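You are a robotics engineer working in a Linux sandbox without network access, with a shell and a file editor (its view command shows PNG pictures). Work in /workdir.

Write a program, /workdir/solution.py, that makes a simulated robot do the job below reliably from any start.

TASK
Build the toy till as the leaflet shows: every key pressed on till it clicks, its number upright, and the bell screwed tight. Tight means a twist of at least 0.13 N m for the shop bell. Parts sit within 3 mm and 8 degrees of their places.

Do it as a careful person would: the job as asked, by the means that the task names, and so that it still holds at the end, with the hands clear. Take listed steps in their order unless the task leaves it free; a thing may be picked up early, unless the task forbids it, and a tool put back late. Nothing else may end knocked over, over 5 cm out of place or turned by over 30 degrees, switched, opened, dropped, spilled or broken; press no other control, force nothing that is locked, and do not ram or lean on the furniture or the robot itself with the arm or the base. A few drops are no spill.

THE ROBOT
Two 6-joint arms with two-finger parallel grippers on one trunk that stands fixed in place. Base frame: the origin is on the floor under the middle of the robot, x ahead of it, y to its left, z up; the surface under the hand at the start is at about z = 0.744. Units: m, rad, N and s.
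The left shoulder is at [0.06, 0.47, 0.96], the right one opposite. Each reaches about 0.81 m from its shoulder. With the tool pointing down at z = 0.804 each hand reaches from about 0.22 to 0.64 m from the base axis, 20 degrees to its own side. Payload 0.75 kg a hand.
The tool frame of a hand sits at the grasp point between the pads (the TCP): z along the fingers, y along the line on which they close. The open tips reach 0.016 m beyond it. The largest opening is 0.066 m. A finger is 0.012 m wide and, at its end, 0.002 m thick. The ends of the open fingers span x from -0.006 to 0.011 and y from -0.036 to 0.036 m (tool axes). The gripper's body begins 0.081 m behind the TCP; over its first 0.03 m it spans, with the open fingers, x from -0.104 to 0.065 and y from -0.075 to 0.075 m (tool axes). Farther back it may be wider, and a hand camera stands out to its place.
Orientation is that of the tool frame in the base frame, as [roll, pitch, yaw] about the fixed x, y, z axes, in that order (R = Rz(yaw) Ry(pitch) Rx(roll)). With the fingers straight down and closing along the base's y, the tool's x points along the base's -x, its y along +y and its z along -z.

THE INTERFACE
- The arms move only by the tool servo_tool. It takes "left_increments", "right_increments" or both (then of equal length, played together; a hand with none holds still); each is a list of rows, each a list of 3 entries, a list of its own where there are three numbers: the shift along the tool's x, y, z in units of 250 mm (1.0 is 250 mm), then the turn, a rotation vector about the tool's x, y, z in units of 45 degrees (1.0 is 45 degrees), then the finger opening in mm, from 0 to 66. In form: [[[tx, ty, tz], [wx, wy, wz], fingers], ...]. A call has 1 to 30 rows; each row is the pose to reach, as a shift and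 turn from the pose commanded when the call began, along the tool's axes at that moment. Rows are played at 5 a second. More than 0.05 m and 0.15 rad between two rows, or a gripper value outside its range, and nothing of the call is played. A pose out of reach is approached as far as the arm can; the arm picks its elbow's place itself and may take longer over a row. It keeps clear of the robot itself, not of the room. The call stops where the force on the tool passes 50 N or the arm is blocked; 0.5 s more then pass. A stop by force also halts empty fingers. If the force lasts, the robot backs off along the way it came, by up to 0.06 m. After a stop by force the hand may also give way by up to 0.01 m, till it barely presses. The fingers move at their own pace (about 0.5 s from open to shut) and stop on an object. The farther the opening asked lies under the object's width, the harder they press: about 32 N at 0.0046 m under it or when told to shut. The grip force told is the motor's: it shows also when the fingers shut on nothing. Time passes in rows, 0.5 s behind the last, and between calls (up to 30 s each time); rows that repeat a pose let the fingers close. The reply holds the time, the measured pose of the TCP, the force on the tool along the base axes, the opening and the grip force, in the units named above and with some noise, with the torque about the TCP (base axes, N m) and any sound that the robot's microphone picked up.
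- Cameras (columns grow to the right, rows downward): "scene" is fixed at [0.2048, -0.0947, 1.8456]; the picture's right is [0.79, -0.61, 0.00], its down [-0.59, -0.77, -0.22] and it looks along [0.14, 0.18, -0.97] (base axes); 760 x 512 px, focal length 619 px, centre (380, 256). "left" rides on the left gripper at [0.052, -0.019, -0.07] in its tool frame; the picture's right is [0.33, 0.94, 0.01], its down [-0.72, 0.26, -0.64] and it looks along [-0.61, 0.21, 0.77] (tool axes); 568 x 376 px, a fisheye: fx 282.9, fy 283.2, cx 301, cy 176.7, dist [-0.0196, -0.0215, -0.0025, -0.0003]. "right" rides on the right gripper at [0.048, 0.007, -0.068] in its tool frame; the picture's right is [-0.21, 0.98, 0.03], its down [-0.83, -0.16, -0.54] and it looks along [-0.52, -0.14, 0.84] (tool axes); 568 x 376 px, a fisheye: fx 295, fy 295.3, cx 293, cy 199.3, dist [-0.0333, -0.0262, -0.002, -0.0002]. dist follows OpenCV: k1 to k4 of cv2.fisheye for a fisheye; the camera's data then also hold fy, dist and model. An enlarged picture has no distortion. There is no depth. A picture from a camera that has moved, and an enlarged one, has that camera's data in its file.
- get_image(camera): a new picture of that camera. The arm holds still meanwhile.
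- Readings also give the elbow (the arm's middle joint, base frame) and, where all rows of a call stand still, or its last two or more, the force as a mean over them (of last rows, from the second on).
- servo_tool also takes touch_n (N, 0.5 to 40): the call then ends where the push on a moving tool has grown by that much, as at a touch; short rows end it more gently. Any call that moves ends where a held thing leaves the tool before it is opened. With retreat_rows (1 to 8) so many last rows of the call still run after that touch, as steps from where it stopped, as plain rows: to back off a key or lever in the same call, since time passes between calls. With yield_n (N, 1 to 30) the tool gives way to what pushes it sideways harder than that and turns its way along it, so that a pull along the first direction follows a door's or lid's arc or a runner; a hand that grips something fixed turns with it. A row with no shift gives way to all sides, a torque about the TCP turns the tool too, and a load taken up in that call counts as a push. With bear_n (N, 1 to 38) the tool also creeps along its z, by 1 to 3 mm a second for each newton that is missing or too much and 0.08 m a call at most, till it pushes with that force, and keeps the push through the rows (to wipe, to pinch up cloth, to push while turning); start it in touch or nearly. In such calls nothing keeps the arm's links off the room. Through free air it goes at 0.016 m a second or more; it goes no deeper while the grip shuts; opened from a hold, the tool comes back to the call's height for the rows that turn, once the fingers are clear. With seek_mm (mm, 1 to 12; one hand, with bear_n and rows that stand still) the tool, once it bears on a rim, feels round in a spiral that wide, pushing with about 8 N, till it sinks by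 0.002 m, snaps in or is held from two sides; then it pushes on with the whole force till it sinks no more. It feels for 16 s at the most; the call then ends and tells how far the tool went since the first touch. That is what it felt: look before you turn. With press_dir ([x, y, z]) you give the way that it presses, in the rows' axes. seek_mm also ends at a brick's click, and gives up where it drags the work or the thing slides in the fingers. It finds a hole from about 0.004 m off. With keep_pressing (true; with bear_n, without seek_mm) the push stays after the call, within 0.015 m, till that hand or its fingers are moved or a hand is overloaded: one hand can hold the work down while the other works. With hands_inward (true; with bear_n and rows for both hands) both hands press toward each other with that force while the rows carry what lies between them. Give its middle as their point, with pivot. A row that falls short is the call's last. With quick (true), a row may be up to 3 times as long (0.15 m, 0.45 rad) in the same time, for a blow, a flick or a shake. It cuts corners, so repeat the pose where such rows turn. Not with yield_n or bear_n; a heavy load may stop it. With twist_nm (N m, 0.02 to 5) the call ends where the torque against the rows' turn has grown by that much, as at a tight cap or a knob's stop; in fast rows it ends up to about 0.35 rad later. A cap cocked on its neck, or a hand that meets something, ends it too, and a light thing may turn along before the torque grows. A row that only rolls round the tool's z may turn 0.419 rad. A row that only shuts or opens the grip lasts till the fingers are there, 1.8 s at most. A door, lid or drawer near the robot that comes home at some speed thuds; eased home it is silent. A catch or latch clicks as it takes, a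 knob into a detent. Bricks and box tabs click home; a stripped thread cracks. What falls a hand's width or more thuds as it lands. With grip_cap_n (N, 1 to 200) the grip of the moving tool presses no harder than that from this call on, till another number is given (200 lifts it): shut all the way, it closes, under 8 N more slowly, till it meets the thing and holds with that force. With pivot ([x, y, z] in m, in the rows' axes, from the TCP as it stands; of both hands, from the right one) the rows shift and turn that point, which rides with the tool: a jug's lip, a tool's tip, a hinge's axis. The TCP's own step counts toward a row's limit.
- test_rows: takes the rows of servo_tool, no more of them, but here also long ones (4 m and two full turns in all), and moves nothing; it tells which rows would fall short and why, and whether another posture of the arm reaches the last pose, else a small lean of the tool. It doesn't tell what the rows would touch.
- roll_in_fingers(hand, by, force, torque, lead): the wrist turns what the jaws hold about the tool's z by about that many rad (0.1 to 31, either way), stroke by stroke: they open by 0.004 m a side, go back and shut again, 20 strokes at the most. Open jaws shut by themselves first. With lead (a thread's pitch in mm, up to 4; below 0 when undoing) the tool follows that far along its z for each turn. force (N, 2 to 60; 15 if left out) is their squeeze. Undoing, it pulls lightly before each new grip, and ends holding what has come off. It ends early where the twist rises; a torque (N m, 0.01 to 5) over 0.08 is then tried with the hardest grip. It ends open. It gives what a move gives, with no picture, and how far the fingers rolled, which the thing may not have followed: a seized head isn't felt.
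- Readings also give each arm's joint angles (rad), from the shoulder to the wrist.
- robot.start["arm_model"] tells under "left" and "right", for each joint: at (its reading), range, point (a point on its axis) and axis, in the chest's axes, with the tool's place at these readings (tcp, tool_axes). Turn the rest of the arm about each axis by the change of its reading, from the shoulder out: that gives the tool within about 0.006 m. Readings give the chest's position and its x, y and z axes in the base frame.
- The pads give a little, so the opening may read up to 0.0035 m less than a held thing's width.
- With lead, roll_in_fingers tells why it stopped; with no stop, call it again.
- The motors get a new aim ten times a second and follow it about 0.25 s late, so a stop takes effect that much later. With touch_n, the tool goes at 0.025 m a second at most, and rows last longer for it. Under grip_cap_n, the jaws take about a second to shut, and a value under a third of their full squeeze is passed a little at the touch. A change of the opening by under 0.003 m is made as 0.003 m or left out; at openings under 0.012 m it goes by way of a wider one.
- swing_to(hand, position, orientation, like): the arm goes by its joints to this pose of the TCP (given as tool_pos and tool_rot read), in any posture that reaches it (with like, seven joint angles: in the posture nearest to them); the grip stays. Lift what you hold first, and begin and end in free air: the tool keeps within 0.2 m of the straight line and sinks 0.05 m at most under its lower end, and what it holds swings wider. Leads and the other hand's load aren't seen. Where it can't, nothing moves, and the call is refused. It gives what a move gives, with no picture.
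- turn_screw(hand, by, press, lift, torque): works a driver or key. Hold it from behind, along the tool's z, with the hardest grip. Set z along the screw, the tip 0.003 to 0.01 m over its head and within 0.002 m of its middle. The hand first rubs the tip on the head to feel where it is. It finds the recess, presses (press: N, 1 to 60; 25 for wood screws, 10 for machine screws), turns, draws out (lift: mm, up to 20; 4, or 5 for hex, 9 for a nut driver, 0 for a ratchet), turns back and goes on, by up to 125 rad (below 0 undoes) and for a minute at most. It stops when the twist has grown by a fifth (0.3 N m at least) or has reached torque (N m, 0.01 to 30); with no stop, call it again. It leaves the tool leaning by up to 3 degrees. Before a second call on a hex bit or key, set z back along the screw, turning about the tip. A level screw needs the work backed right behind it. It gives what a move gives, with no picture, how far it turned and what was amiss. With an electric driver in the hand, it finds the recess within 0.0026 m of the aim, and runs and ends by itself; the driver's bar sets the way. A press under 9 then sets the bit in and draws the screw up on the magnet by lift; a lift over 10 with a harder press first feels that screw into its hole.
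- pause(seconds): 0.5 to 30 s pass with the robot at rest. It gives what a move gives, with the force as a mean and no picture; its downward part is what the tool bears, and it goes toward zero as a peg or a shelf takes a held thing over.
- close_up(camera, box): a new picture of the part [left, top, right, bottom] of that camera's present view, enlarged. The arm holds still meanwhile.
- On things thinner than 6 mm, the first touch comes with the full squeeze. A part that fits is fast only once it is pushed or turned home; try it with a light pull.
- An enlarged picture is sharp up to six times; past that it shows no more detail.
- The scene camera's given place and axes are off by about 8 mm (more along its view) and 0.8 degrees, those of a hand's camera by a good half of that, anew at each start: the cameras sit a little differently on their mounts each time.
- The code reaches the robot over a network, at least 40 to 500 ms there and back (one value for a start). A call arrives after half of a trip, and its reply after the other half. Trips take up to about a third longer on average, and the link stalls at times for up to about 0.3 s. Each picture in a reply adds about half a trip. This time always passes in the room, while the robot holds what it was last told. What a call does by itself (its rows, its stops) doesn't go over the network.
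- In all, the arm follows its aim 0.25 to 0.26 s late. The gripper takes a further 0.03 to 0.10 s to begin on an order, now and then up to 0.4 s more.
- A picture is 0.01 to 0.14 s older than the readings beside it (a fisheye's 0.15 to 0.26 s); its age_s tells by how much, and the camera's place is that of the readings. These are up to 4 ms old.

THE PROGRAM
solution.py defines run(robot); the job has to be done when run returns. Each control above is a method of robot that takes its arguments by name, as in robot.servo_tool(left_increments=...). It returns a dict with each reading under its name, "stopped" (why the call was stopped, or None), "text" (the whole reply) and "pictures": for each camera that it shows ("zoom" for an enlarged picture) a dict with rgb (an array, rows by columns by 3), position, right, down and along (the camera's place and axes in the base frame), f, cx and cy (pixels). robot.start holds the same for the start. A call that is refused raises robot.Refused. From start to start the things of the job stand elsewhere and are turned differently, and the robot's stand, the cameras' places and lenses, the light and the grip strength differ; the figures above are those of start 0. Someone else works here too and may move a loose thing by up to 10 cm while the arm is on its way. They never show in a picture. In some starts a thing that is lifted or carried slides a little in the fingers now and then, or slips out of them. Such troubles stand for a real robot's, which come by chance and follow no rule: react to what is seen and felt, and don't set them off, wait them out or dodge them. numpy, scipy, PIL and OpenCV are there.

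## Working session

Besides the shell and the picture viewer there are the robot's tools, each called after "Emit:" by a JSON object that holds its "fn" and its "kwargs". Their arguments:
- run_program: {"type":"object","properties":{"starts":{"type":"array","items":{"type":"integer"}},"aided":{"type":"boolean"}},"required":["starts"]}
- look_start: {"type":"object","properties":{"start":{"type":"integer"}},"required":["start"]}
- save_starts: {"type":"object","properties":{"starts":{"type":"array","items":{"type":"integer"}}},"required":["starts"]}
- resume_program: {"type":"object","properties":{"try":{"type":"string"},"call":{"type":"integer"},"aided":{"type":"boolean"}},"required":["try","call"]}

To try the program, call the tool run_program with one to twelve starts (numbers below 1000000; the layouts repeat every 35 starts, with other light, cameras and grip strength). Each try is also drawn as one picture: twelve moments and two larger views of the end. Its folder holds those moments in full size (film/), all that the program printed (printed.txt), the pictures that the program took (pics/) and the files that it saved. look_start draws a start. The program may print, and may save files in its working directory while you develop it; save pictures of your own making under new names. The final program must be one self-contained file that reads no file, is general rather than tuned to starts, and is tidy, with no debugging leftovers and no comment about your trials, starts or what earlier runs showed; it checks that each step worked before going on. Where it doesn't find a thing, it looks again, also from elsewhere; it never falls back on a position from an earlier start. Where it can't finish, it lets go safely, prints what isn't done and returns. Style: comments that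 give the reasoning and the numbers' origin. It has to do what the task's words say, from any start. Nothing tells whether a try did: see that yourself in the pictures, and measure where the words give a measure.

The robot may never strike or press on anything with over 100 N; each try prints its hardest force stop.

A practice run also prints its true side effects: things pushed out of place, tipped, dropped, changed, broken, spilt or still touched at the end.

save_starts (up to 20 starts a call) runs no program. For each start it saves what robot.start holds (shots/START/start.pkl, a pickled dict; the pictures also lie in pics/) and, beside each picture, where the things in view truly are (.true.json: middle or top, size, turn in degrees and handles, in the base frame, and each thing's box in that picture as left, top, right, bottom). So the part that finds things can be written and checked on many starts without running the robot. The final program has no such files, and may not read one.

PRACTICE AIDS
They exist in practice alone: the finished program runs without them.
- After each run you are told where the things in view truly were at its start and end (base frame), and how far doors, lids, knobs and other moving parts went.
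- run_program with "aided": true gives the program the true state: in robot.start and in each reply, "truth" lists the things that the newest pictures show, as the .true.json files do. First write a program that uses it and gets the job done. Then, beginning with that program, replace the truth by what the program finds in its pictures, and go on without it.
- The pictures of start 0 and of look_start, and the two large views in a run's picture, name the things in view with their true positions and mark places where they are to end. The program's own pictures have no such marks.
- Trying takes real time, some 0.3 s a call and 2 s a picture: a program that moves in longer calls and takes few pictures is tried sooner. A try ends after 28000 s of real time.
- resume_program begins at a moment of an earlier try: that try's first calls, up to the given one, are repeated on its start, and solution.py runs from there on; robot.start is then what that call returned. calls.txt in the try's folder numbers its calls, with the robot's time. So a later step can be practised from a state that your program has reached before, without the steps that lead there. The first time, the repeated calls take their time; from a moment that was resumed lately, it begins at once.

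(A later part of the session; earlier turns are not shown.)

```bash
cd /workdir && cat src/h_plan.py src/e_arm.py
```

```text
# ---------------------------------------------------------------- planning grasps and places

LEEWAY = 5 * MM                                      # between each open finger and the part
REGRASP = 2.5                                        # the cost of setting a part down and taking it anew
DRAWN = 64 * MM                                      # the drawer stands out this far when the hand lets go of it
THREAD = 5 * MM                                      # the bell stands this high before it is screwed
STOPOVERS = [(0.27, 0)] + [(x, side * y) for side in (1, -1) for x, y in ((0.27, 0.13), (0.38, 0.16), (0.36, 0.32), (0.42, 0.5))]


def askew(tools):
    """Each tool pose turned and leant about its fingertips; the closing fingers then bring the part into line."""
    tips = tools[:, :3, 3] + tools[:, :3, :3] @ FINGERTIP
    for yaw, lean in itertools.product((0, -20 * DEG, 20 * DEG), np.array([0, -12, 12, -22, 22]) * DEG):
        leant = tools.copy()
        leant[:, :3, :3] = Rz(yaw) @ Rotation.from_rotvec(np.cross(Z, tools[:, :3, 1]) * lean).as_matrix() @ tools[:, :3, :3]
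        leant[:, :3, 3] = tips - leant[:, :3, :3] @ FINGERTIP + Z * abs(lean) * 0.015
        yield leant, 15 * yaw ** 2 + 25 * lean ** 2


class Planner(Cell):
    """Chooses hands, grasps and places by their costs. Hands always come and go straight up and down."""

    def __init__(self, robot):
        super().__init__(robot)
        self.site = None                             # where the till is built

    def obstacles(self, part, price=np.inf):
        """Maps of heights, each with what it costs to dip into it: known things, their nearness, and the clutter."""
        known = self.heights([part])
        clutter = self.clutter.copy()
        if part.pose is not None:                    # right beside a part, the views can't tell how high things are
            stamp(clutter, part.pose[:3, 3] + circle(part.radius + 0.02, 0), self.table)
        return [(cv2.dilate(known, disc(2 * MM)), price), (cv2.dilate(known, disc(6 * MM)), 0.4), (clutter, 4.0)]

    def crowding(self, arm, tools, openings, obstacles):
        """The cost of what the hand would touch, or nearly, at each of these poses."""
        cost = np.zeros(len(tools))
        for opening in np.unique(openings):
            some, hull = openings == opening, arm.hull(min(opening, OPEN))
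            clouds = np.float32(hull @ tools[some, :3, :3].transpose(0, 2, 1) + tools[some, None, :3, 3])
            low, cells = clouds[..., 2] - np.interp(hull[:, 2], [-0.03, 0.01], [4 * MM, -MM]), cells_of(clouds)
            cost[some] = sum(np.where(np.any(low < heights[cells], 1), price, 0) for heights, price in obstacles)
        return cost

    def holds(self, arm, part, poses, obstacles, seating=False, grasps=None, loosely=False):
        """The cost of each grasp, and the tool's pose for it, with the part at each of these poses (all the same way up)."""
        spare = -MM if grasps else 6 * MM             # a plan leaves room for the part to sit a little otherwise
        grasps, widths = grasps or (part.grasps, part.widths)
        local = (part.twins[:, None] @ grasps).reshape(-1, 4, 4)
        up = poses[0, 2, :3] @ local[:, :3, :3]
        tilt = np.arccos(np.clip(-up[:, 2], -1, 1))
        # The bell is turned by the wrist, so there the tool must be upright. Elsewhere a tilt only makes aiming harder.
        usable = np.flatnonzero((tilt < (3 if seating and part.name == "bell" else 55) * DEG) & (np.abs(up[:, 1]) < 0.3))
        if seating and part.name == "drawer":        # by a divider, so that it can't roll, and with the camera facing the till
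            usable = usable[local[usable, 1, 0] < -0.5]
        which = usable % len(grasps)
        bias = (tilt[usable] / ((24 if seating else 45) * DEG)) ** 2 + 20 * up[usable, 1] ** 2
        plain = (poses[:, None] @ local[usable]).reshape(-1, 4, 4)
        slot = (np.arange(len(poses))[:, None] * len(grasps) + which).ravel()
        openings = np.tile(widths[which], len(poses)) + LEEWAY * (1 if seating else 4 if loosely else 2)
        best, best_tools = np.full(len(poses) * len(grasps), np.inf), np.zeros((len(poses) * len(grasps), 4, 4))
        for tools, extra in askew(plain) if loosely and len(plain) else [(plain, 0)]:
            cost = arm.strain(tools, spare) * (1 + seating) + np.tile(bias, len(poses)) + extra
            ok = np.flatnonzero(np.isfinite(cost))
            cost[ok] += self.crowding(arm, tools[ok], openings[ok], obstacles)
            if seating:                              # the camera sees more of the till when it looks inward
                cost += 0.4 + 3 * np.sum(tools[:, :2, 0] * (tools[:, :2, 3] - self.till.pose[:2, 3]), 1)
            better = np.flatnonzero(cost < best[slot])
            better = better[np.argsort(-cost[better])]
            best[slot[better]], best_tools[slot[better]] = cost[better], tools[better]
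        return best.reshape(len(poses), -1), best_tools.reshape(len(poses), -1, 4, 4)

    def seat_of(self, part):
        """Where the hand has to bring a part: its place, but for the drawer and the bell, which have a way to go from there."""
        return self.till.pose @ shifted(part.place, {"drawer": -Y * DRAWN, "bell": Z * THREAD}.get(part.name, 0) * self.scale)

    def footprint(self, site, margin=0.0):
        """The corners of what the till needs of the table; till the drawer is in, with room for it and a finger in front."""
        front = -100 if self.parts["drawer"].on else -225
        return apply(site, ring(220 * self.scale + 2 * margin / MM, (82 - front) * self.scale + 2 * margin / MM, 0, 0,
                                0, (82 + front) / 2 * self.scale) * MM)

    def free_spots(self, part):
        """Places with room for the part and the fingers round it, one near each of some handy points."""
        free = np.uint8(self.floor & (self.heights([part]) < self.table + MM))
        room = cv2.distanceTransform(stamp(free, self.footprint(self.site), 0), cv2.DIST_L2, 5)[::4, ::4] * CELL
        room -= norm(part.points[:, :2]).max()
        places = CORNER + np.argwhere(room > 0.015) * 4 * CELL
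        merit = np.minimum(room[room > 0.015], 0.045)
        return np.unique([places[np.argmax(merit - 0.3 * norm(places - near))] for near in STOPOVERS if len(places)], axis=0)

    def lying(self, part, R):
        """Poses on the free spots, in each of twelve yaws, of the part turned by R."""
        return np.array([pose([*spot, self.table - (part.points @ R[2]).min()], Rz(yaw) @ R)
                         for spot in self.free_spots(part) for yaw in np.arange(12) * 30 * DEG])

    def stopovers(self, part, obstacles):
        """Poses on free table, upright and, for a part that isn't, on its sides too; and each arm's holds on them."""
        ways = [] if part.name in SLOTS else [np.eye(3)]
        if abs(part.pose[2, 1]) > 0.5 if part.name in SLOTS else part.pose[2, 2] < 0.9:
            ways += [(rest @ S)[:3, :3] for rest, _ in part.rests[1:] for S in part.lookalikes]
        ways = [ways[k] for k in np.unique(np.round([R[2] for R in ways], 3) + 0.0, axis=0, return_index=True)[1]]
        groups = [poses for poses in (self.lying(part, R) for R in ways) if len(poses)]
        costs = [np.vstack([np.zeros((0, len(part.grasps)))] + [self.holds(arm, part, poses, obstacles)[0] for poses in groups])
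                 for arm in self.arms.values()]
        return [T for poses in groups for T in poses], np.array(costs)

    def plan(self, part, park=False):
        """The first leg of the part's cheapest way to its seat: arm, grasp's number, tool's pose, and the stopover if any."""
        arms, obstacles = list(self.arms.values()), self.obstacles(part)
        if park:
            onward = np.array([self.holds(arm, part, (self.site @ part.place)[None], [])[0][0] for arm in arms]).clip(0, 20)
            direct = np.full_like(onward, np.inf)
        else:
            onward = direct = np.array([self.holds(arm, part, self.seat_of(part)[None], obstacles, True)[0][0] for arm in arms])
        picks = [self.holds(arm, part, part.pose[None], obstacles) for arm in arms]
        if not any(np.isfinite(cost).any() for cost, _ in picks):
            picks = [self.holds(arm, part, part.pose[None], obstacles, loosely=True) for arm in arms]
        pick = np.array([cost[0] for cost, _ in picks])
        stopover = None
        if np.min(pick + direct) > pick.min() + onward.min() + REGRASP:
            poses, costs = self.stopovers(part, obstacles)
            for _ in range(4 * bool(poses)):         # each round allows one more stopover on the way
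                via = costs + np.min(costs + onward[:, None], (0, 2))[:, None] + REGRASP
                onward = np.minimum(direct, via.min(1))
                k, grasp = np.unravel_index(np.argmin(pick + onward), pick.shape)
                stopover = poses[via[k, :, grasp].argmin()] if onward[k, grasp] < direct[k, grasp] else None
                if park:
                    break
        total = pick + (direct if stopover is None else onward)
        k, grasp = np.unravel_index(total.argmin(), pick.shape)
        note("plan", part.name, arms[k].hand, pick[k, grasp], total.min(), picks[k][1][0, grasp], stopover)
        if np.isinf(total.min()):
            raise Trouble(f"no hand can take the {part} from where it lies")
        return arms[k], part.widths[grasp], picks[k][1][0, grasp], stopover

    def sites(self):
        """Places for building the till, best first: on free table, and with every seat in reach of an upright hand."""
        poses = np.array([pose([x, y, self.table], Rz(yaw)) for x in np.arange(0.30, 0.53, 0.02)
                          for y in np.arange(-0.2, 0.21, 0.02) for yaw in np.arange(24) * 15 * DEG])
        shoulders = np.array([arm.chain.shoulder[:2] for arm in self.arms.values()])[:, None]
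        low, high = (f(self.footprint(np.eye(4), 0.012), 0) for f in (np.min, np.max))
        ground = np.array(list(itertools.product(*np.linspace(low[:2], high[:2], 20).T, [0], [1])))
        cells = cells_of(ground @ poses.transpose(0, 2, 1))
        # The till itself must stand on the table; the drawer in front of it had better be over the table too.
        blocked = np.maximum(self.heights([self.till, *self.pieces]), self.clutter) > self.table + MM
        cost = np.sum(2.0 * blocked[cells] + ~self.floor[cells] * np.where(ground[:, 1] > -0.09, 1, 0.05), 1)
        for part in self.pieces:
            hand_at = part.place[:, 3] - [0, 0.17 * (part.name == "drawer"), 0, 0]
            # An upright tool reaches 0.59 m from the shoulder, a tilted one 0.7 m.
            costs = (np.maximum(norm((poses @ hand_at)[:, :2] - shoulders) - 0.54, 0) / 0.07) ** 2
            costs += (np.maximum(0.27 - (poses @ hand_at)[:, 0], 0) / 0.03) ** 2              # near the robot's own plate
            if part.name in ("bell", "drawer"):
                costs *= 30 if part.name == "bell" else 3
            if part.pose is not None:
                away = norm(part.pose[:2, 3] - shoulders)
                costs += (away > max(0.66, away.min())) * (30 if part.name in SLOTS else 2 * REGRASP)
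                at = np.einsum("nji,nj->ni", poses[:, :2, :2], part.pose[:2, 3] - poses[:, :2, 3])
                in_the_way = norm(at - at.clip(low[:2], high[:2])) < part.radius
                cost += in_the_way * (100 if part.name in SLOTS else 0.8 if part.name in STEMS else 1.6)
            cost += costs.min(0)
        cost += 0.3 * np.abs(wrap(np.arctan2(poses[:, 1, 0], poses[:, 0, 0]) - yaw_of(self.till.pose)))
        note("site", poses[cost.argmin()], cost.min())
        best = np.argsort(cost)[:150]
        return poses[best], cost[best]


# ---------------------------------------------------------------- moving an arm

OPEN = 66 * MM
REST = np.array([0, -0.35, 1.95, 0, 1.35, 0])        # folded up over its own side, clear of the other arm
STIFFNESS = np.array([43, 265, 227, 78, 37, 20])     # of the joints, in N m per rad
DOWN = np.diag([-1.0, 1, -1])        # fingers down, camera on the robot's side


class Arm:
    """Drives one arm in joint space. q is where the motors are; adding the offsets gives the true angles."""

    def __init__(self, robot, hand):
        self.robot, self.hand, self.chain = robot, hand, Chain(robot.start, hand)
        self.heard, self.other = "", None            # the sounds of its calls; the other arm
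        self.read(robot.start)
        self.aim, self.aim_known, self.opening = self.q.copy(), False, OPEN
        self.part = self.held = None                 # what it holds, and that part's pose in the tool's frame
        self.span = 0.0                              # the fingers' gap when they took it
        # A joint rests short of its aim by sag * lever + friction * direction + drift (rad); all are learnt on the way.
        self.habit = np.array([[0, 5, 0], [42, 12, 0], [38, 6.5, 0], [0, 2.7, 0], [0, 2.2, 0], [0, 3.5, 0]]) * 1e-3
        self.doubt = np.array([np.diag([s, f, 0]) for s, f in zip([0, 12, 12, 10, 10, 0], [2, 4, 3, 1.5, 1.5, 2])]) ** 2 * 1e-6

    def read(self, reply):
        self.reply = reply
        self.q = self.chain.ik_many(told_pose(reply, self.hand)[None])[0][0]
        self.gap = reply[self.hand + "_finger_gap"]
        self.heard += "".join(line for line in reply["text"].splitlines() if line.startswith("heard"))
        return reply

    @property
    def angles(self):
        return self.q + self.chain.offsets

    @property
    def tool(self):
        return self.chain.fk(self.angles)

    @property
    def holding(self):
        return self.part is not None and self.gap > self.span / 2

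    def hull(self, opening):
        """Points on the fingers, the gripper and its camera, in the tool's frame."""
        finger = FINGER_POINTS + [0, opening / 2, 0]
        return np.vstack([finger, finger * [1, -1, 1], GRIPPER_POINTS, CAMERA_POINTS + self.chain.mount[:3, 3]])

    def near(self, T):
        """Joint angles for the pose; where it is out of reach, for one drawn back toward the rest pose."""
        step = step_to(T, self.chain.fk(np.r_[self.chain.ik_many(T[None])[0][0, 0], REST[1:]])) * [1, 1, 1, 0, 0, 0]
        angles, ok = self.chain.ik_many(np.array([nudge(T, step * s) for s in np.linspace(0, 0.5, 26)]), -4 * MM)
        return angles[ok.argmax()].clip(LOW - 0.02, HIGH + 0.02)

    def strain(self, poses, spare):
        """How ill each tool pose suits the arm: 0 is easy; infinite where it, or 4 cm over it, is out of reach."""
        q, ok = self.chain.ik_many(poses, spare)
        above = poses.copy()
        above[:, 2, 3] += 0.04
        ok &= self.chain.ik_many(above, spare - 2 * MM)[1]
        straightness = (0.48 / np.maximum(q[:, 2] - self.chain.crank, 0.1)) ** 4          # a stretched arm aims badly
        return np.where(ok, np.sum(((2 * q - LOW - HIGH) / (HIGH - LOW)) ** 6, 1) * 0.5 + 0.02 * q[:, 5] ** 2 + straightness, np.inf)

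    def levers(self, q):
        """How fast the arm's weight, taken to sit in the wrist, rises with each joint (m per rad)."""
        return self.chain.jacobian(q, apply(self.chain.fk(q), [0, 0, -0.13]))[2]

    def lead(self, q, direction):
        return self.habit[:, 0] * self.levers(q) + self.habit[:, 1] * direction + self.habit[:, 2]

    def beyond(self, force):
        """How far past their angles the soft joints must be aimed for the fingertips to press with this force."""
        return self.chain.jacobian(self.angles, apply(self.tool, FINGERTIP))[:3].T @ force / STIFFNESS

    def learn(self, direction):
        """One step of a Kalman filter for each joint that has moved freely in a known direction."""
        features = np.c_[self.levers(self.q), direction, np.ones(6)]
        fading = np.array([1, 1, 0.85])
        for j in np.flatnonzero(np.abs(direction) > 0.99):
            self.habit[j] *= fading
            self.doubt[j] = self.doubt[j] * np.outer(fading, fading) + np.diag([0.0003, 0.0002, 0.0016]) ** 2
            gain = self.doubt[j] @ features[j]
            gain /= features[j] @ gain + 0.003 ** 2
            self.habit[j] += gain * np.clip(self.aim[j] - self.q[j] - self.habit[j] @ features[j], -0.012, 0.012)
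            self.doubt[j] -= np.outer(gain, features[j] @ self.doubt[j])

    def rows(self, aims):
        back = inv(self.chain.fk(self.aim))
        steps = [back @ self.chain.fk(aim) for aim in aims]
        return [[list(D[:3, 3] / 0.25), list(turn_of(D) / (45 * DEG)), float(self.opening / MM)] for D in steps]

    def play(self, aims, **options):
        """Sends joint aims as rows, in calls that turn less than half a turn. Tells why it stopped, if it did."""
        first = step_to(self.chain.fk(self.aim), self.chain.fk(aims[0]))
        split = max(norm(first[:3]) / 0.045, norm(first[3:]) / 0.14) / (3 if options.get("quick") else 1)
        aims = [*np.linspace(self.aim, aims[0], 2 + int(split))[1:], *aims[1:]]
        while aims:
            turned = np.cumsum(np.abs(np.diff([self.aim] + aims[:30], axis=0)).sum(1))
            count = max(1, np.searchsorted(turned, 3.0))
            part, aims = aims[:count], aims[count:]
            reply = self.read(self.robot.servo_tool(**{self.hand + "_increments": self.rows(part)}, **options))
            self.aim = np.array(part[-1])
            self.aim_known &= "out of reach" not in reply["text"]
            if reply["stopped"]:
                self.lose_aim()
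                return reply["stopped"]
        return None

    def lose_aim(self):
        """After a stop the robot has changed both arms' aims by itself; the next swing sets one anew."""
        for arm in (self, self.other):
            arm.aim, arm.aim_known = arm.q + arm.lead(arm.q, 0), False

    def check(self, stopped):
        if stopped:
            raise Trouble(f"the {self.hand} arm was stopped: {stopped}")

    def swing(self, angles):
        q = angles - self.chain.offsets
        aim = q + self.lead(q, np.clip((q - self.q) / 0.005, -1, 1))
        T = self.chain.fk(aim)
        try:
            reply = self.read(self.robot.swing_to(
                hand=self.hand, position=list(T[:3, 3]), like=list(np.insert(aim * self.chain.sign, 2, 0)),
                orientation=list(Rotation.from_matrix(T[:3, :3]).as_euler("xyz"))))
        except self.robot.Refused:
            self.check(self.follow([[angles]], 0.1))
            return
        self.aim, self.aim_known = aim, True
        if reply["stopped"]:
            self.lose_aim()

    def paced(self, qs, speed):
        """Motor angles, row by row, along a path: at up to speed m/s, easing in and out, and resting at its end."""
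        tools = [self.chain.fk(q) for q in qs]
        steps = np.array([step_to(A, B) for A, B in zip(tools, tools[1:])])
        turned = np.maximum(norm(steps[:, 3:]), np.abs(np.diff(qs, axis=0)).max(1))
        way = np.r_[0, np.cumsum(np.maximum(norm(steps[:, :3]), 0.18 * turned) + 1e-9)]
        count = int(np.ceil(way[-1] / (0.2 * speed))) + 2
        pace = np.minimum(1, np.minimum(np.arange(1, count + 1) / 2, (np.arange(count, 0, -1) - 0.5) / 3))
        marks = way[-1] * np.r_[np.cumsum(pace) / pace.sum(), 1]
        return np.array([np.interp(marks, way, column) for column in qs.T]).T

    def follow(self, legs, speed=0.3, learn=True, push=None, **options):
        """Goes along legs, each a list of true joint angles, leading sag and friction.

        With push, a force in N, the fingertips then press with that force for a moment and ease off again.
        """
        aims, first, last, direction = [], self.q, self.q, np.zeros(6)
        for leg in legs:
            first, qs = last, np.vstack([last, leg - self.chain.offsets])
            if leg is legs[-1] or np.ptp(qs, axis=0).max() > 0.005:
                for q in self.paced(qs, speed):
                    direction, last = np.clip(direction + (q - last) / 0.002, -1, 1), q
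                    aims.append(q + self.lead(q, direction))
        if push is not None:
            aims += [aims[-1] + self.beyond(push) * share for share in (0.35, 0.7, 1, 1, 0.4, 0, 0)]
        stopped = self.play(aims, quick=speed > 0.1, **options)
        if learn and push is None and not stopped and self.aim_known:
            self.learn(direction * (np.abs(last - first) > 0.015))
        return stopped

    def line(self, T, speed=0.1, **options):
        """Takes the tool straight to the true pose T."""
        step = step_to(self.tool, T)
        shares = np.linspace(0, 1, 2 + int(norm(step[:3]) / 0.01))[1:]
        angles, ok = self.chain.ik_many(np.array([nudge(self.tool, step * s) for s in shares]), -4 * MM)
        if not ok.all():
            raise Trouble(f"the {self.hand} hand can't reach that far")
        return self.follow([angles], speed, **options)

    def rise(self, by, speed=0.08, learn=True):
        """Draws the tool straight up, as far as the arm's reach allows."""
        self.check(self.follow([[self.near(raised(self.tool, dz)) for dz in np.linspace(0, by, 6)[1:]]], speed, learn))

    def trim(self, T):
        """One small move of those joints that are off the true pose T; the others rest in the middle of their friction."""
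        miss = self.chain.ik_many(T[None])[0][0] - self.angles
        effect = np.abs(miss) * np.maximum(norm(self.chain.jacobian(self.q)[:3].T), 0.05)
        direction = np.sign(miss) * (effect > 0.4 * MM)
        aim = self.q + miss * np.abs(direction) + self.lead(self.q, direction)
        self.check(self.play([self.aim + (aim - self.aim) * s for s in (0.65, 1, 1)]))
        self.learn(direction)

    def grip(self, opening, rows=1, **options):
        self.opening = float(np.clip(opening, 0, OPEN))
        return self.play([self.aim] * rows, **options)

    def fingers(self):
        """The fingers as bodies in the camera's frame."""
        return [(FINGERS[side], inv(self.chain.mount) @ pose([0, side * self.gap / 2, 0])) for side in (1, -1)]

    def look(self, points):
        """An enlarged picture that holds these points of the room, as far as the camera sees them."""
        lens, size = self.chain.lens, np.array(self.chain.frame_size)
        seen = apply(inv(self.tool @ self.chain.mount), points)
        angle = np.minimum(np.arctan2(norm(seen[:, :2]), seen[:, 2]), 52 * DEG)
        bent = angle * (1 + angle[:, None] ** [2, 4, 6, 8] @ lens["dist"])
        px = unit(seen[:, :2] + 1e-9) * bent[:, None] * lens["f"] + [lens["cx"], lens["cy"]]
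        low, high = np.clip(px.min(0), 0, size - 60), np.clip(px.max(0), 60, size)
        box = [int(v) for v in (*low, *np.maximum(high, low + 60))]
        data = self.robot.close_up(camera=self.hand, box=box)["pictures"]["zoom"]
        self.q = self.chain.ik_many((told_camera(data) @ inv(self.chain.told_mount))[None])[0][0]
        return Picture(data, self.tool @ self.chain.mount, self.fingers())

    def look_at(self, point, radius):
        camera = self.tool @ self.chain.mount
        across = np.linalg.svd([point - camera[:3, 3]])[2][1:]
        return self.look(point + circle(radius, 0, count=12)[:, :2] @ across)
```

```bash
cd /workdir && cat src/g_cell.py
```

```text
# ---------------------------------------------------------------- the work cell

def lookout(arm, target, distance, lean, spin, side=0.0):
    """The tool's pose that shows a point just beside the fingertips, from so far away.

    lean tips the fingers away from the shoulder, side tips them sideways, spin turns the wrist.
    """
    away = target - arm.chain.shoulder
    R = Rz(np.arctan2(away[1], away[0])) @ Ry(-lean) @ Rx(side) @ Rz(spin) @ DOWN
    camera = arm.chain.mount[:3, 3]
    return pose(target - R @ (camera + distance * unit([-0.25, -2 * camera[1], 1])), R)


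CELL, CORNER, GRID = 2 * MM, np.array([-0.1, -0.9]), (550, 900)      # the map of the table: a cell's size, origin, cells
LOOKOUTS = [(x, y) for k, y in enumerate((0.53, 0.32, 0.11)) for x in (0.29, 0.47, 0.65)[::(-1) ** k]]
ROBOT = [block(None, 560, 1300, 0, 832, 0, -100)] + [block(None, 190, 190, 0, 1030, 60, 50, y) for y in (-470, 470)]


def cells_of(points):
    index = np.clip(np.rint((points[..., :2] - CORNER) / CELL).astype(int), 0, np.array(GRID) - 1)
    return index[..., 0], index[..., 1]


def disc(radius):
    return cv2.getStructuringElement(cv2.MORPH_ELLIPSE, (2 * round(radius / CELL) + 1,) * 2)


def stamp(grid, points, value):
    """Fills the cells under the convex hull of the points."""
    cv2.fillConvexPoly(grid, cv2.convexHull(np.int32(np.stack(cells_of(points)[::-1], -1))), float(value))
    return grid


class Cell:
    """What is known of the table, the till and the parts, and the means to look at them."""

    def __init__(self, robot):
        self.robot = robot
        self.arms = {hand: Arm(robot, hand) for hand in HANDS}
        self.arms["left"].other, self.arms["right"].other = self.arms["right"], self.arms["left"]
        self.table, self.scale = 0.744, 1.0          # the task's rough height, until measured
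        self.parts, self.busy = {}, None
        self.floor = self.clutter = None             # maps: where there is table; how high other things stand

    @property
    def till(self):
        return self.parts["till"]

    @property
    def pieces(self):
        return list(self.parts.values())[2:]

    def put(self, carrier, T):
        """Notes a new pose of a thing, and of what rides on it."""
        for part in self.pieces:
            if part.on is carrier:
                part.pose = T @ inv(carrier.pose) @ part.pose
        carrier.pose = T

    def bodies(self, but=(), seen_from=np.eye(4)):
        return [(p.solids, inv(seen_from) @ p.pose) for p in self.parts.values() if p.pose is not None and p not in but]

    def hiding(self, pic, but):
        return pic.fingers + self.bodies(but, pic.pose)

    def heights(self, but=()):
        """The map of the highest known thing over each cell."""
        grid = np.full(GRID, self.table, np.float32)
        pieces = [apply(T, solid.points) for solids, T in self.bodies(but) + [(ROBOT, np.eye(4))] for solid in solids]
        for points in sorted(pieces, key=lambda p: p[:, 2].max()):
            stamp(grid, points, points[:, 2].max())
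        return grid

    def travel(self, arm, target, speed=0.3):
        """Takes the tool, with what it holds, to a pose: by the lowest arch that clears everything."""
        if self.busy not in (None, arm.hand):
            other = self.arms[self.busy]
            self.travel(other, other.chain.fk(REST))
        self.busy = arm.hand
        if not arm.aim_known:
            arm.swing(arm.near(raised(arm.tool, 0.01)))
        points = np.vstack([arm.hull(arm.gap)] + ([apply(arm.held, edge_points(arm.part.solids[:1]))] if arm.part else []))
        heights = cv2.dilate(np.maximum(self.heights([arm.part]), self.clutter), disc(8 * MM))
        ends, best = (arm.tool, target), (np.inf, None)
        for rise in np.arange(0, 0.27, 0.03):
            top = min(T[2, 3] for T in ends) + rise
            stops = [arm.angles] + [arm.near(raised(T, max(0, top - T[2, 3]))) for T in ends] + [arm.near(target)]
            path = np.vstack([np.linspace(a, b, 2 + int(np.abs(a - b).max() / 0.04)) for a, b in zip(stops, stops[1:])])
            clouds = np.array([apply(arm.chain.fk(q), points) for q in path])
            dips = np.maximum(heights[cells_of(clouds)] + 15 * MM - clouds[..., 2], 0).sum(1)
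            # Near its two ends the tool may be as close to things as it is at these.
            near_end = np.min([norm(clouds[..., :2] - clouds[k, :, :2]).max(1) for k in (0, -1)], 0) < 6 * MM
            best = min(best, (np.max(dips * ~near_end) + 0.01 * rise, stops), key=lambda b: b[0])
            if best[0] <= 0.01 * rise:
                break
        arm.check(arm.follow([[stop] for stop in best[1][1:]], speed, arm.part is not self.till))

    def view_from(self, arm, point, distance, spin=0.0, side=0.0, lean=-10 * DEG):
        """Takes an empty hand to where it sees the point, leaning no more than its reach needs."""
        views = np.array([lookout(arm, point, distance, lean + more * DEG, spin, side) for more in range(0, 70, 4)])
        clouds = np.array([apply(T, arm.hull(OPEN)) for T in views])
        heights = cv2.dilate(np.maximum(self.heights(), self.clutter), disc(0.015))
        ok = arm.chain.ik_many(views, 0.01)[1] & np.all(clouds[..., 2] > heights[cells_of(clouds)] + 0.02, 1)
        if ok.any():
            arm.opening = OPEN
            self.travel(arm, views[ok][0])
        return ok.any()

    def nearest_arm(self, point):
        return min(self.arms.values(), key=lambda arm: norm(point - arm.chain.shoulder) - 0.1 * (arm.hand == self.busy))

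    def examine(self, arm, spot, length, candidates, fallen):
        """Takes a close picture of a spot, and notes a candidate that is seen there better than it was before."""
        pic = arm.look_at(spot, 1.6 * max(part.radius for part in candidates) + 0.015)
        unsure = [p for p in self.parts.values() if p.score < SURE or p.on in candidates]
        others = self.hiding(pic, unsure)
        score, T, part = identify(pic, spot, length, self.table, candidates, others, fallen)
        note("identify", spot, length, part.name, score)
        if part.name == "rack":                      # the rack counts as found when its coins are
            for coin, share, P in coins_in_rack(pic, self.parts, T, others) if score > 0.85 else ():
                if share > coin.score and coin.on is not self.till:
                    coin.pose, coin.score, coin.on, part.pose = P, share, part, T
            part.score = min(self.parts[name].score for name in SLOTS)
        elif score > part.score and not any(overlap(apply(T, 0.8 * part.points), apply(P, solids[0].points))
                                            for solids, P in self.bodies(unsure)):
            part.pose, part.score, part.on = T, score, None

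    def look_round(self, arm, point, wanted, fallen=False):
        """Takes a wide picture, and a closer one of each patch in it that may be a wanted part."""
        view = Overview(arm.look_at(point, 0.18), self.table)
        for colour in ("yellow", "blue", "green", "wood", "brown", "grey", "chrome"):
            open_ = [part for part in wanted if part.score < SURE]
            for pixel, length in list(view.patches(colour, self.bodies(open_, view.pic.pose))):
                candidates = [part for part in open_ if part.colour == colour and part.score < SURE
                              and (1.2 if colour == "wood" else 0.4) * part.radius < length < 2 * part.radius + 0.025]
                if candidates:
                    self.examine(arm, on_level(view.pic, pixel, self.table + 0.015), length, candidates, fallen)
        return view

    def comb(self, arm, view, part):
        """Tries the part's outline on everything unexplained in a wide picture, whatever its colour."""
        others = self.hiding(view.pic, [part])
        fits = [locate(view.pic, part, pixel, 0.015, self.table, part.rests, others) for pixel in view.unexplained(others)]
        for T, share in sorted(fits, key=lambda f: -f[1])[:4]:
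            if share > 0.6 and part.score < SURE:
                self.examine(arm, apply(T, part.middle), 2 * part.radius, [part], True)

    def find(self, part, near=None):
        """Looks for a part: from several sides about a point, or about a doubtful sighting; else all over the table."""
        part.lose()
        wanted = [part]
        if part.name in SLOTS:
            wanted.append(self.parts["rack"])
            wanted[1].score = 0.0

        def look(point, *stance):
            arm = self.nearest_arm(point)
            if part.score < SURE and self.view_from(arm, point, *stance):
                view = self.look_round(arm, point, wanted, True)
                if part.pose is None:
                    self.comb(arm, view, part)

        def circle_round(point):
            for distance, spin, side, lean in ((0.34, 0, 0, -10), (0.24, 70, 20, 10), (0.24, -70, -20, 10), (0.24, 150, 0, -15)):
                look(point if part.pose is None else part.pose[:3, 3], distance, spin * DEG, side * DEG, lean * DEG)

        points = [np.array([x, y * side, self.table]) for side in (1, -1) for x, y in LOOKOUTS]
        if near is not None:
            points.sort(key=lambda point: norm(point - near))
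            circle_round(np.r_[near[:2], self.table])
        for point in points:
            if part.pose is None:
                look(point, 0.3, 40 * DEG)
                if part.pose is not None:
                    circle_round(point)
        note("find", part.name, part.score, part.pose)
        if part.pose is None:
            raise Trouble(f"the {part} is not to be found")

    def survey(self):
        """Looks over the whole table for the parts, for bare table, and for what else stands there."""
        self.clutter, views = np.full(GRID, self.table + 0.12, np.float32), []
        for arm in self.arms.values():
            for x, y in LOOKOUTS:
                point = np.array([x, y * np.sign(arm.chain.shoulder[1]), self.table])
                if self.view_from(arm, point, 0.38):
                    views.append(self.look_round(arm, point, [p for p in self.parts.values() if p.name not in SLOTS]))
                    views[-1].pic.forget()
        self.map_table(views)
        checkpoint(self, "surveyed")
        for part in self.pieces:
            if part.score < SURE:
                self.find(part, None if part.pose is None else part.pose[:3, 3])

    def map_table(self, views):
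        """Table is where any view shows it. Wood, card and paper stand where none does, as high as no view sees past."""
        shape = np.array(GRID) // 2
        ground = np.c_[CORNER + (np.indices(shape).reshape(2, -1).T + 0.25) * 2 * CELL, np.full(shape.prod(), self.table)]
        bare = np.any([view.shows(view.bare, ground) for view in views], 0)
        known = [view.covered(self.bodies((), view.pic.pose), 3) & ~view.hidden for view in views]
        stuff = ~bare & np.any([view.shows(view.stuff & ~mask, ground) for view, mask in zip(views, known)], 0)
        tops = np.full(stuff.sum(), 0.2)
        for level in (0.16, 0.12, 0.09, 0.07, 0.055, 0.04, 0.03, 0.02, 0.01):
            points = ground[stuff] + [0, 0, level]
            for view, mask in zip(views, known):
                tops[view.shows(view.bare | (mask & (level > 0.05)), points)] = level
        clutter = np.zeros(len(ground), np.float32)
        clutter[stuff] = tops
        clutter = cv2.morphologyEx(clutter.reshape(shape), cv2.MORPH_OPEN, np.ones((3, 3)))
        self.clutter = np.float32(self.table) + clutter.repeat(2, 0).repeat(2, 1)
        floor = np.uint8(bare.reshape(shape).repeat(2, 0).repeat(2, 1))
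        for part in self.parts.values():
            if part.pose is not None:
                stamp(floor, apply(part.pose, part.points), 1)
        self.floor = (cv2.morphologyEx(floor, cv2.MORPH_CLOSE, disc(0.024)) > 0) & (self.clutter < self.table + MM)

    def first_sight(self, arm):
        """The till's fit from a high lookout over the middle of the table, or from beside that."""
        side = np.sign(arm.chain.shoulder[1])
        for x, y in ((0.5, 0), (0.5, -0.15 * side), (0.5, 0.15 * side), (0.6, 0), (0.35, 0)):
            for lean in np.arange(15, 60, 5) * DEG:
                angles = arm.chain.ik(lookout(arm, np.array([x, y, self.table]), 0.46, lean, 0), 0.01)
                if angles is not None:
                    arm.swing(angles)
                    pic = arm.look_at(np.array([x, y, self.table]), 0.36)
                    fit = find_till(pic, self.table)
                    if fit.share > 0.7:
                        return pic.pose @ fit.T
                    break
        raise Trouble("the till is not to be seen")

    def measure_up(self):
        """Each hand looks at its fingers and, from varied postures, at the till; that calibrates both arms."""
        sightings, finger_views = [], {hand: Fit(None) for hand in HANDS}
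        for arm in self.arms.values():
            arm.swing(REST)
        for hand, arm in self.arms.items():
            till = self.first_sight(arm)
            for distance, lean, spin, side in ((0.38, 25, -120, 10), (0.25, 0, -70, -20), (0.36, 50, -25, 20), (0.25, 0, 0, 0),
                                               (0.40, 20, 35, -25), (0.25, 10, 80, 20), (0.30, 40, 130, -10)):
                middle = apply(till, [0, 0, DECK * MM])
                views = [lookout(arm, middle, distance, (lean + more) * DEG, spin * DEG, side * DEG) for more in range(0, 45, 5)]
                angles, ok = arm.chain.ik_many(np.array(views), 0.02)
                ok &= np.array([apply(T, FINGERTIP)[2] for T in views]) > self.table + 0.125
                if not ok.any():
                    continue
                arm.follow([angles[ok][:1]])
                pic = arm.look(apply(till, TILL[0].points * 1.25))
                fit = Fit(inv(pic.pose) @ till)
                for reach, slack in ((0.05, 2 * MM), (0.012, MM), (0.003, 0.25 * MM)):
                    fit = fit_shape(pic, TILL, fit.T, belief([0.03] * 3 + [0.1] * 3), reach, pic.fingers, slack)
                if fit.share < 0.75:
                    fit = find_till(pic, till[2, 3])
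                if fit.share > 0.75:
                    sightings.append((hand, arm.q, fit))
                    till = pic.pose @ fit.T
                if finger_views[hand].share < 0.97:
                    finger_views[hand] = max(self.see_fingers(arm), finger_views[hand], key=lambda f: f.share)
                    arm.chain.mount = inv(finger_views[hand].T)
            if sum(s[0] == hand for s in sightings) < 4 or finger_views[hand].share < 0.85:
                raise Trouble(f"the {hand} camera could not be calibrated")
            arm.follow([[REST]])
        chains = {hand: arm.chain for hand, arm in self.arms.items()}
        till, self.scale, misfit = calibrate(chains, sightings, finger_views, levelled(till, self.table))
        self.parts, self.table = kit(self.scale), till[2, 3]
        self.till.pose, self.till.score = till, 1.0
        note("calibrated", len(sightings), self.scale, misfit, till, [c.offsets * 1e3 for c in chains.values()])
        if misfit > 2.5:
            raise Trouble("the views of the till don't agree")

    @staticmethod
    def see_fingers(arm):
        pic = arm.look_at(apply(arm.tool, FINGERTIP / 2), 0.058)
        solids = [s.moved(pose([0, side * arm.gap / 2, 0])) for side in (1, -1) for s in FINGERS[side]]
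        fits = []
        for depth in (-9 * MM, 0, 9 * MM):           # only the short tips tell the depth, so start from several
            fit = Fit(inv(nudge(arm.chain.told_mount, [0, 0, depth, 0, 0, 0])))
            for reach, slack in ((0.015, MM), (0.003, 0.4 * MM), (0.001, 0.15 * MM)):
                guess = pose(fit.T[:3, 3], arm.chain.told_mount[:3, :3].T)
                fit = fit_shape(pic, solids, guess, belief([0.01] * 3 + [0.007] * 3), reach, slack=slack)
            fits.append(fit)
        return max(fits, key=lambda f: f.share)
```

```bash
cd /workdir && cat src/b_parts.py && sed -n 1,98p src/b_models.py
```

```text
# The printed signs as pen strokes: x,y in mm on the key's top, strokes parted by semicolons.
STROKES = {
    "0": "0,5 2,4 3,1 3,-1 2,-4 0,-5 -2,-4 -3,-1 -3,1 -2,4 0,5; -4,-7.3 4,-7.3",
    "1": "-2,3 0,5 0,-5; -2,-5 2,-5",
    "2": "-3,3 -2,5 1,5 3,3 2,0 -2,-3 -3,-5 3,-5",
    "3": "-3,3 -1,5 1,5 3,3 2,1 0,0 2,-1 3,-3 1,-5 -1,-5 -3,-3",
    "4": "2,-5 2,5 1,5 -3.5,-2.7 3.5,-2.7",
    "5": "2.5,5 -2,5 -3,0 0,1 2,0 3,-2 2,-4.5 0,-5 -3,-4",
    "6": "3,4 1,5 -1,5 -3,1 -3,-2 -1,-5 1,-5 3,-2 2,1 -1,1 -3,-1; -4,-7.3 4,-7.3",
    "7": "-3,5 3,5 0,-1 -1,-5",
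    "8": "0,0 2,1 3,3 1,5 -1,5 -3,3 -2,1 2,-1 3,-3 1,-5 -1,-5 -3,-3 -2,-1 0,0; -4,-7.3 4,-7.3",
    "9": "-3,-4 -1,-5 1,-5 3,-1 3,2 1,5 -1,5 -3,2 -2,-1 1,-1 3,1; -4,-7.3 4,-7.3",
    "total": "-4.5,2.6 4.5,2.6; -4.5,-2.6 4.5,-2.6",
}
X, Y, Z = np.eye(3)


def sign_image(name):
    """The sign at 2 px a mm, 18 mm square."""
    image = np.zeros((144, 144), np.float32)
    for stroke in STROKES[name].split(";"):
        points = np.array([pair.split(",") for pair in stroke.split()], float)
        cv2.polylines(image, [np.int32(points * 8 + 72)], False, 1, 10 if points[0, 1] < -7 else 16)
    return cv2.GaussianBlur(cv2.resize(image, (36, 36), interpolation=cv2.INTER_AREA), (0, 0), 0.8)


SIGNS = {name: sign_image(name) for name in STROKES}


def turns(axis, count, flip=None):
    """Equal turns about an axis; with flip, each also after a half turn about that other axis."""
    flips = [np.eye(3)] if flip is None else [np.eye(3), turn(flip * np.pi)]
    return np.array([pose(R=turn(axis * 2 * np.pi * k / count) @ F) for F in flips for k in range(count)])


class Part:
    """One piece of the kit: its shape, how it is held, where it belongs, and where it is.

    grips: (point, closing axis, width, how far the fingertips pass the point), in mm;
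    twins: turns that leave it as good as it was; lookalikes: turns that leave its outline as it was;
    rests: the ways it can lie, as (turn, the yaw after which that repeats), the usual one first.
    """

    def __init__(self, name, colour, scale, solids, place, grips, rests, twins=turns(Z, 1), lookalikes=turns(Z, 1)):
        self.name, self.colour, self.scale = name, colour, scale
        self.solids = [solid.resized(scale) for solid in solids]
        self.points = np.vstack([solid.points for solid in self.solids])
        self.points = self.points[ConvexHull(self.points).vertices]
        self.middle = (self.points.min(0) + self.points.max(0)) / 2
        self.radius = norm(self.points - self.middle).max()
        self.place = pose(np.array(place) * MM * scale)
        self.twins, self.lookalikes = twins, lookalikes
        # A grasp is the tool's pose in the part's frame: each grip from every side, but no two that twins make alike.
        self.grasps, self.widths = np.zeros((0, 4, 4)), []
        for (point, axis, width, beyond), way, angle in itertools.product(grips, (1, -1), np.arange(0, 360, 7.5)):
            R = turn(axis * angle * DEG) @ np.c_[np.cross(way * axis, -Z if axis[2] == 0 else Y), way * axis, -Z if axis[2] == 0 else Y]
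            tip = FINGERTIP * [name != "bell", 1, 1]             # the bell has to turn on the wrist's own axis
            grasp = pose((point + R[:, 2] * beyond) * MM * scale - R @ tip, R)
            if not np.any(np.abs((twins @ grasp)[:, None] - self.grasps).max((2, 3)) < 1e-6):
                self.grasps, self.widths = np.r_[self.grasps, [grasp]], np.r_[self.widths, width * MM * scale]
        self.rests = [(pose([0, 0, -(self.points @ R[2]).min()], R), period * DEG) for R, period in rests]
        self.done = self.clicked = False
        self.lose()

    def lose(self):
        """pose: where it is; score: how good that sighting was; on: the rack or the till, if it rides on one."""
        self.pose, self.score, self.on = None, 0.0, None

    def __str__(self):
        return f"key {self.name}" if self.name in STEMS else f"{self.name} coin" if self.name in SLOTS else self.name


def kit(scale):
    """The till, the rack in which the coins come, and then the pieces in the leaflet's order."""
    level, on_side, on_end = np.eye(3), Rx(90 * DEG), Ry(90 * DEG)
    parts = [Part("till", "red", scale, TILL, (0, 0, 0),
                  [((*STEMS[name], 55), axis, 8.75, 3) for name, axis in (("total", X), ("9", X), ("9", Y), ("6", X), ("6", Y))],
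                  [(level, 360)]),
             Part("rack", "wood", scale, [block("wood", 151.3, 41.4, 0, 13, 3, bevel=0.5)], (0, 0, 0), [], [(level, 180)])]

    shape = [block("yellow", 150, 112, 3, 34, 5.5), block("yellow", 150, 112, 2, 3, 1.5), block(None, 146, 108, 0, 2),
             lathed("blue", ((6.4, -56), (9.1, -72.5), (6.6, -77.5)), 1, (0, 0, 18))]
    shape += [block("shade", 45.5, 103.2, 34, 34.02, 0, x) for x in (-48.85, 0, 48.85)]
    grips = [((x, y, 20), X, 3, 4) for x in (-24.4, 24.4) for y in (-28, 0, 28)]
    grips += [((x, y, 22), Y, 4, 3) for x, y in ((-49, -54), (49, -54), (0, 54))]
    parts.append(Part("drawer", "yellow", scale, shape, (0, -24, SILL), grips, [(level, 360)]))

    dome = [(17 * np.cos(a), 5.5 + 9.3 * np.sin(a)) for a in np.linspace(0, 1.4, 6)]
    shape = [lathed("grey", ((17, -7), (17, 5.5))), lathed("grey", dome, edges=False),
             lathed("grey", ((2.5, 14.5), (3.1, 20), (2, 21.4)), edges=False)]
    parts.append(Part("bell", "chrome", scale, shape, (*STUD, 65.4), [((0, 0, 0), Y, 34, 3.5)], [(level, 1)], turns(Z, 24)))

    for name in [*"".join(KEY_ROWS), "total"]:
        colour = "green" if name == "total" else "blue" if name in "789" else "yellow" if name in "456" else "grey"
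        shape = [block(colour, 20.85, 56.85 if name == "total" else 20.85, -7.5, 7.5, 2.85, bevel=1)]
        common = name, colour, scale, shape, (*STEMS[name], DECK + 7.5)
        if name == "total":
            parts.append(Part(*common, [((0, 0, 0), X, 21, 3.5), ((0, 0, 0), Y, 57, 3.5)], [(level, 180), (on_end, 180)],
                              turns(Z, 2), turns(Z, 2, X)))
        else:
            parts.append(Part(*common, [((0, 0, 0), axis, 21, 3.5) for axis in (X, Y)], [(level, 90), (on_side, 180)],
                              lookalikes=turns(Z, 4, X)))

    for name, colour in (("brown", "brown"), ("silver", "grey"), ("gold", "brown")):
        y, r = SLOTS[name][0], SLOTS[name][1] / 2
        shape = [lathed(colour, ((r - 0.7, -2.5), (r, -1.8), (r, 1.8), (r - 0.7, 2.5)), 1)]
        parts.append(Part(name, colour, scale, shape, (80, y, DECK + r), [((0, 0, 0), Y, 5, -2.5), ((0, 0, 0), X, 2 * r, -2.5)],
                          [(on_side, 1), (level, 180)], turns(Y, 48, Z)))
        coin = parts[-1]                             # gripped by its rim, a standing coin is squeezed out of the fingers
        safe = (coin.widths < 0.01) | (np.abs(coin.grasps[:, 1, 2]) > 0.55)
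        coin.grasps, coin.widths = coin.grasps[safe], coin.widths[safe]

    shape = [lathed("grey", ((15.8, -16), (15.8, 16)), 0), lathed("blue", ((3, -28), (3.9, -27), (3.9, 27), (3, 28)), 0)]
    parts.append(Part("roll", "grey", scale, shape, (*FORKS, 70.6), [((0, 0, 0), Y, 31.6, 7)], [(level, 180)], turns(X, 2, Z)))

    shape = [Solid("grey", ring(19, 19, -21.4, 1), ring(22, 22, -19.9, 1.8), ring(22, 22, 17.3, 1.8), ring(19, 19, 18.8, 1)),
             block("grey", 14, 14, -33, -21.4), block("grey", 14, 14, 18.8, 33, bevel=2)]
    parts.append(Part("post", "grey", scale, shape, (*SOCKET, SOCKET_TOP + 21.4), [((0, 0, 3), Y, 22, 6)],
                      [(level, 90), (on_side, 360)], turns(Z, 4)))

    shape = [block("blue", 84, 24, -20, 20, 3, bevel=1.5)]
    parts.append(Part("display", "blue", scale, shape, (*SOCKET, SOCKET_TOP + 60.2), [((0, 0, 0), Y, 24, 3), ((0, 0, 0), Z, 40, 3)],
                      [(level, 180), (on_side, 180), (on_end, 180)], lookalikes=turns(Z, 2, X)))
    return {part.name: part for part in parts}


# ---------------------------------------------------------------- the kit's shapes

# What tells a colour from its surroundings: weights on the step in log red, green and blue
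# across its outline, and a weight on the step's size for colours that may be lighter or darker.
LOOKS = {
    "red": (2, -2, 0, 0), "cream": (-2, 2, 0, 0), "dark": (-2.5, 0, 0, 0), "shade": (-2, -2, 0, 0),
    "blue": (-2, 0, 2, 0), "yellow": (0, 2, -2, 0), "green": (-2.5, 2.5, 0, 0), "wood": (3, 0, -3, 0),
    "brown": (0, 0, 0, 3), "grey": (0, 0, 0, 4),
}


class Solid:
    """A convex piece of a shape, from points in mm. Without a look it only hides or is in the way."""

    def __init__(self, look, *rings, edges=True):
        self.look, self.edges, self.points = look, edges, np.vstack(rings) * MM
        self.planes = np.unique(ConvexHull(self.points).equations.round(7), axis=0)
        self.middle = (self.points.min(0) + self.points.max(0)) / 2
        self.radius = norm(self.points - self.middle).max()

    def resized(self, scale):
        return Solid(self.look, self.points * scale / MM, edges=self.edges)

    def moved(self, T, edges=True):
        return Solid(self.look, apply(T, self.points) / MM, edges=self.edges and edges)


def ring(width, depth, z, radius=0.0, x=0.0, y=0.0):
    """A level rectangle with rounded corners."""
    arc = np.linspace(0, np.pi / 2, 4 if radius else 1)
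    return np.array([(x + sx * (width / 2 + radius * (np.cos(a) - 1)), y + sy * (depth / 2 + radius * (np.sin(a) - 1)), z)
                     for sx in (1, -1) for sy in (1, -1) for a in arc])


def circle(radius, at, axis=2, middle=(0, 0, 0), count=32):
    a = np.arange(count) * 2 * np.pi / count
    return np.roll(np.c_[radius * np.cos(a), radius * np.sin(a), np.full(count, at)], axis + 1, 1) + middle


def block(look, width, depth, low, high, radius=0.0, x=0.0, y=0.0, edges=True, bevel=0.0):
    top = ring(width - 2 * bevel, depth - 2 * bevel, high, max(radius - bevel, 0), x, y)
    return Solid(look, ring(width, depth, low, radius, x, y), ring(width, depth, high - bevel, radius, x, y), top, edges=edges)


def lathed(look, profile, axis=2, middle=(0, 0, 0), edges=True):
    """A round solid from (radius, place along the axis) pairs."""
    count = 32 if max(profile)[0] > 10 else 16
    return Solid(look, *[circle(radius, at, axis, middle, count) for radius, at in profile], edges=edges)


def edge_points(solids, spacing=8 * MM):
    """Points along the edges of solids, for telling what they would touch."""
    ends = np.vstack([s.points[ConvexHull(s.points).simplices[:, [0, 1, 1, 2, 2, 0]].reshape(-1, 2)] for s in solids])
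    points = np.vstack([s.points for s in solids] + [np.linspace(a, b, 2 + int(norm(b - a) / spacing)) for a, b in ends])
    return points[np.unique(np.rint(points / spacing), axis=0, return_index=True)[1]]


# Sizes are in mm at the kit's middle size; all parts grow or shrink by one factor, found at the start.
# They are the parts' own, measured from camera pictures. The till's frame: x to the right,
# y to the back, z up from the middle of its underside. A part in its place has the same axes.
DECK, STEM_TOP, SLOT_TOP, SOCKET_TOP, STUD_TOP, FORK_TOP, SILL = 50.0, 58.1, 61.45, 63.5, 71.0, 77.6, 6.0
KEY_ROWS = ("789", "456", "1230")                    # the leaflet's view from above, back row first
STEMS = {name: ((-84, -48, -12, 26)[column], 13.9 - 36 * row)
         for row, names in enumerate(KEY_ROWS) for column, name in enumerate(names)}
STEMS["total"] = (26, -4.1)
SLOTS = {"brown": (-64.1, 26), "silver": (-34.1, 30), "gold": (-4.1, 34)}     # y, and the coin's diameter
SOCKET, STUD, FORKS = (-48, 59.9), (10, 57.9), (78, 51.9)


def till_solids():
    solids = [Solid("red", ring(217, 161, 0, 1), ring(220, 164, 2.8, 2), ring(220, 164, 48.1, 2), ring(216.6, 160.6, 49.8, 1)),
              block("cream", 146.5, 110.6, 49.8, DECK, 5.3, -29, -22)]
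    solids += [block("dark", 8.75, 35.65 if name == "total" else 8.75, DECK, STEM_TOP, 0, *at) for name, at in STEMS.items()]
    solids += [block("dark", size + 0.7, 5.63, SLOT_TOP, SLOT_TOP + 0.02, 0, 80, y) for y, size in SLOTS.values()]
    solids += [block("red", 4, 27, 49.8, FORK_TOP, 0, FORKS[0] + dx, FORKS[1], False) for dx in (-20, 20)]
    return solids + [block("red", 44, 84, 49.8, SLOT_TOP, 3, 80, -34, False),
                     block("red", 26, 26, 49.8, SOCKET_TOP, 3, *SOCKET, False), block(None, 9, 9, 49.8, STUD_TOP, 3, *STUD)]


def finger(side):
    """One finger at zero opening, in the tool's frame: the tapered end, whose outline is fitted, and its root."""
    flip = np.array([1, side, 1])
    tip = np.array([(x, y, 16.3) for x in (-1.7, 8.3) for y in (0, 1.7)]) * flip
    waist = np.array([(-13.8, 3.3, -18), (17, 3.3, -18), (-13, 17, -18), (15, 17.1, -18)]) * flip
    return [Solid("dark", tip, waist),
            Solid("dark", waist, ring(58, 21, -42, 0, 0, 15) * flip, ring(58, 20, -58, 0, 0, 16) * flip,
                  ring(40, 19, -77, 0, 0, 16.5) * flip, edges=False)]


TILL = till_solids()
FINGERS = {side: finger(side) for side in (1, -1)}
FINGERTIP = np.array([3.3, 0, 16.3]) * MM            # midway between the ends of the fingers
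GRIPPER = [block(None, 44, 152, -101, -77), block(None, 64, 64, -220, -85, 0, -6),          # rail, motors
           Solid(None, ring(16, 46, -94, 0, -96), ring(80, 46, -118, 0, -76), ring(50, 46, -140, 0, -62))]
FINGER_POINTS = np.vstack([FINGERS[1][0].points, edge_points(FINGERS[1][:1], 6 * MM), edge_points(FINGERS[1][1:], 14 * MM)])
GRIPPER_POINTS, CAMERA_POINTS = edge_points(GRIPPER, 20 * MM), edge_points([block(None, 30, 30, -26, 8, 6, 4)], 12 * MM)
```

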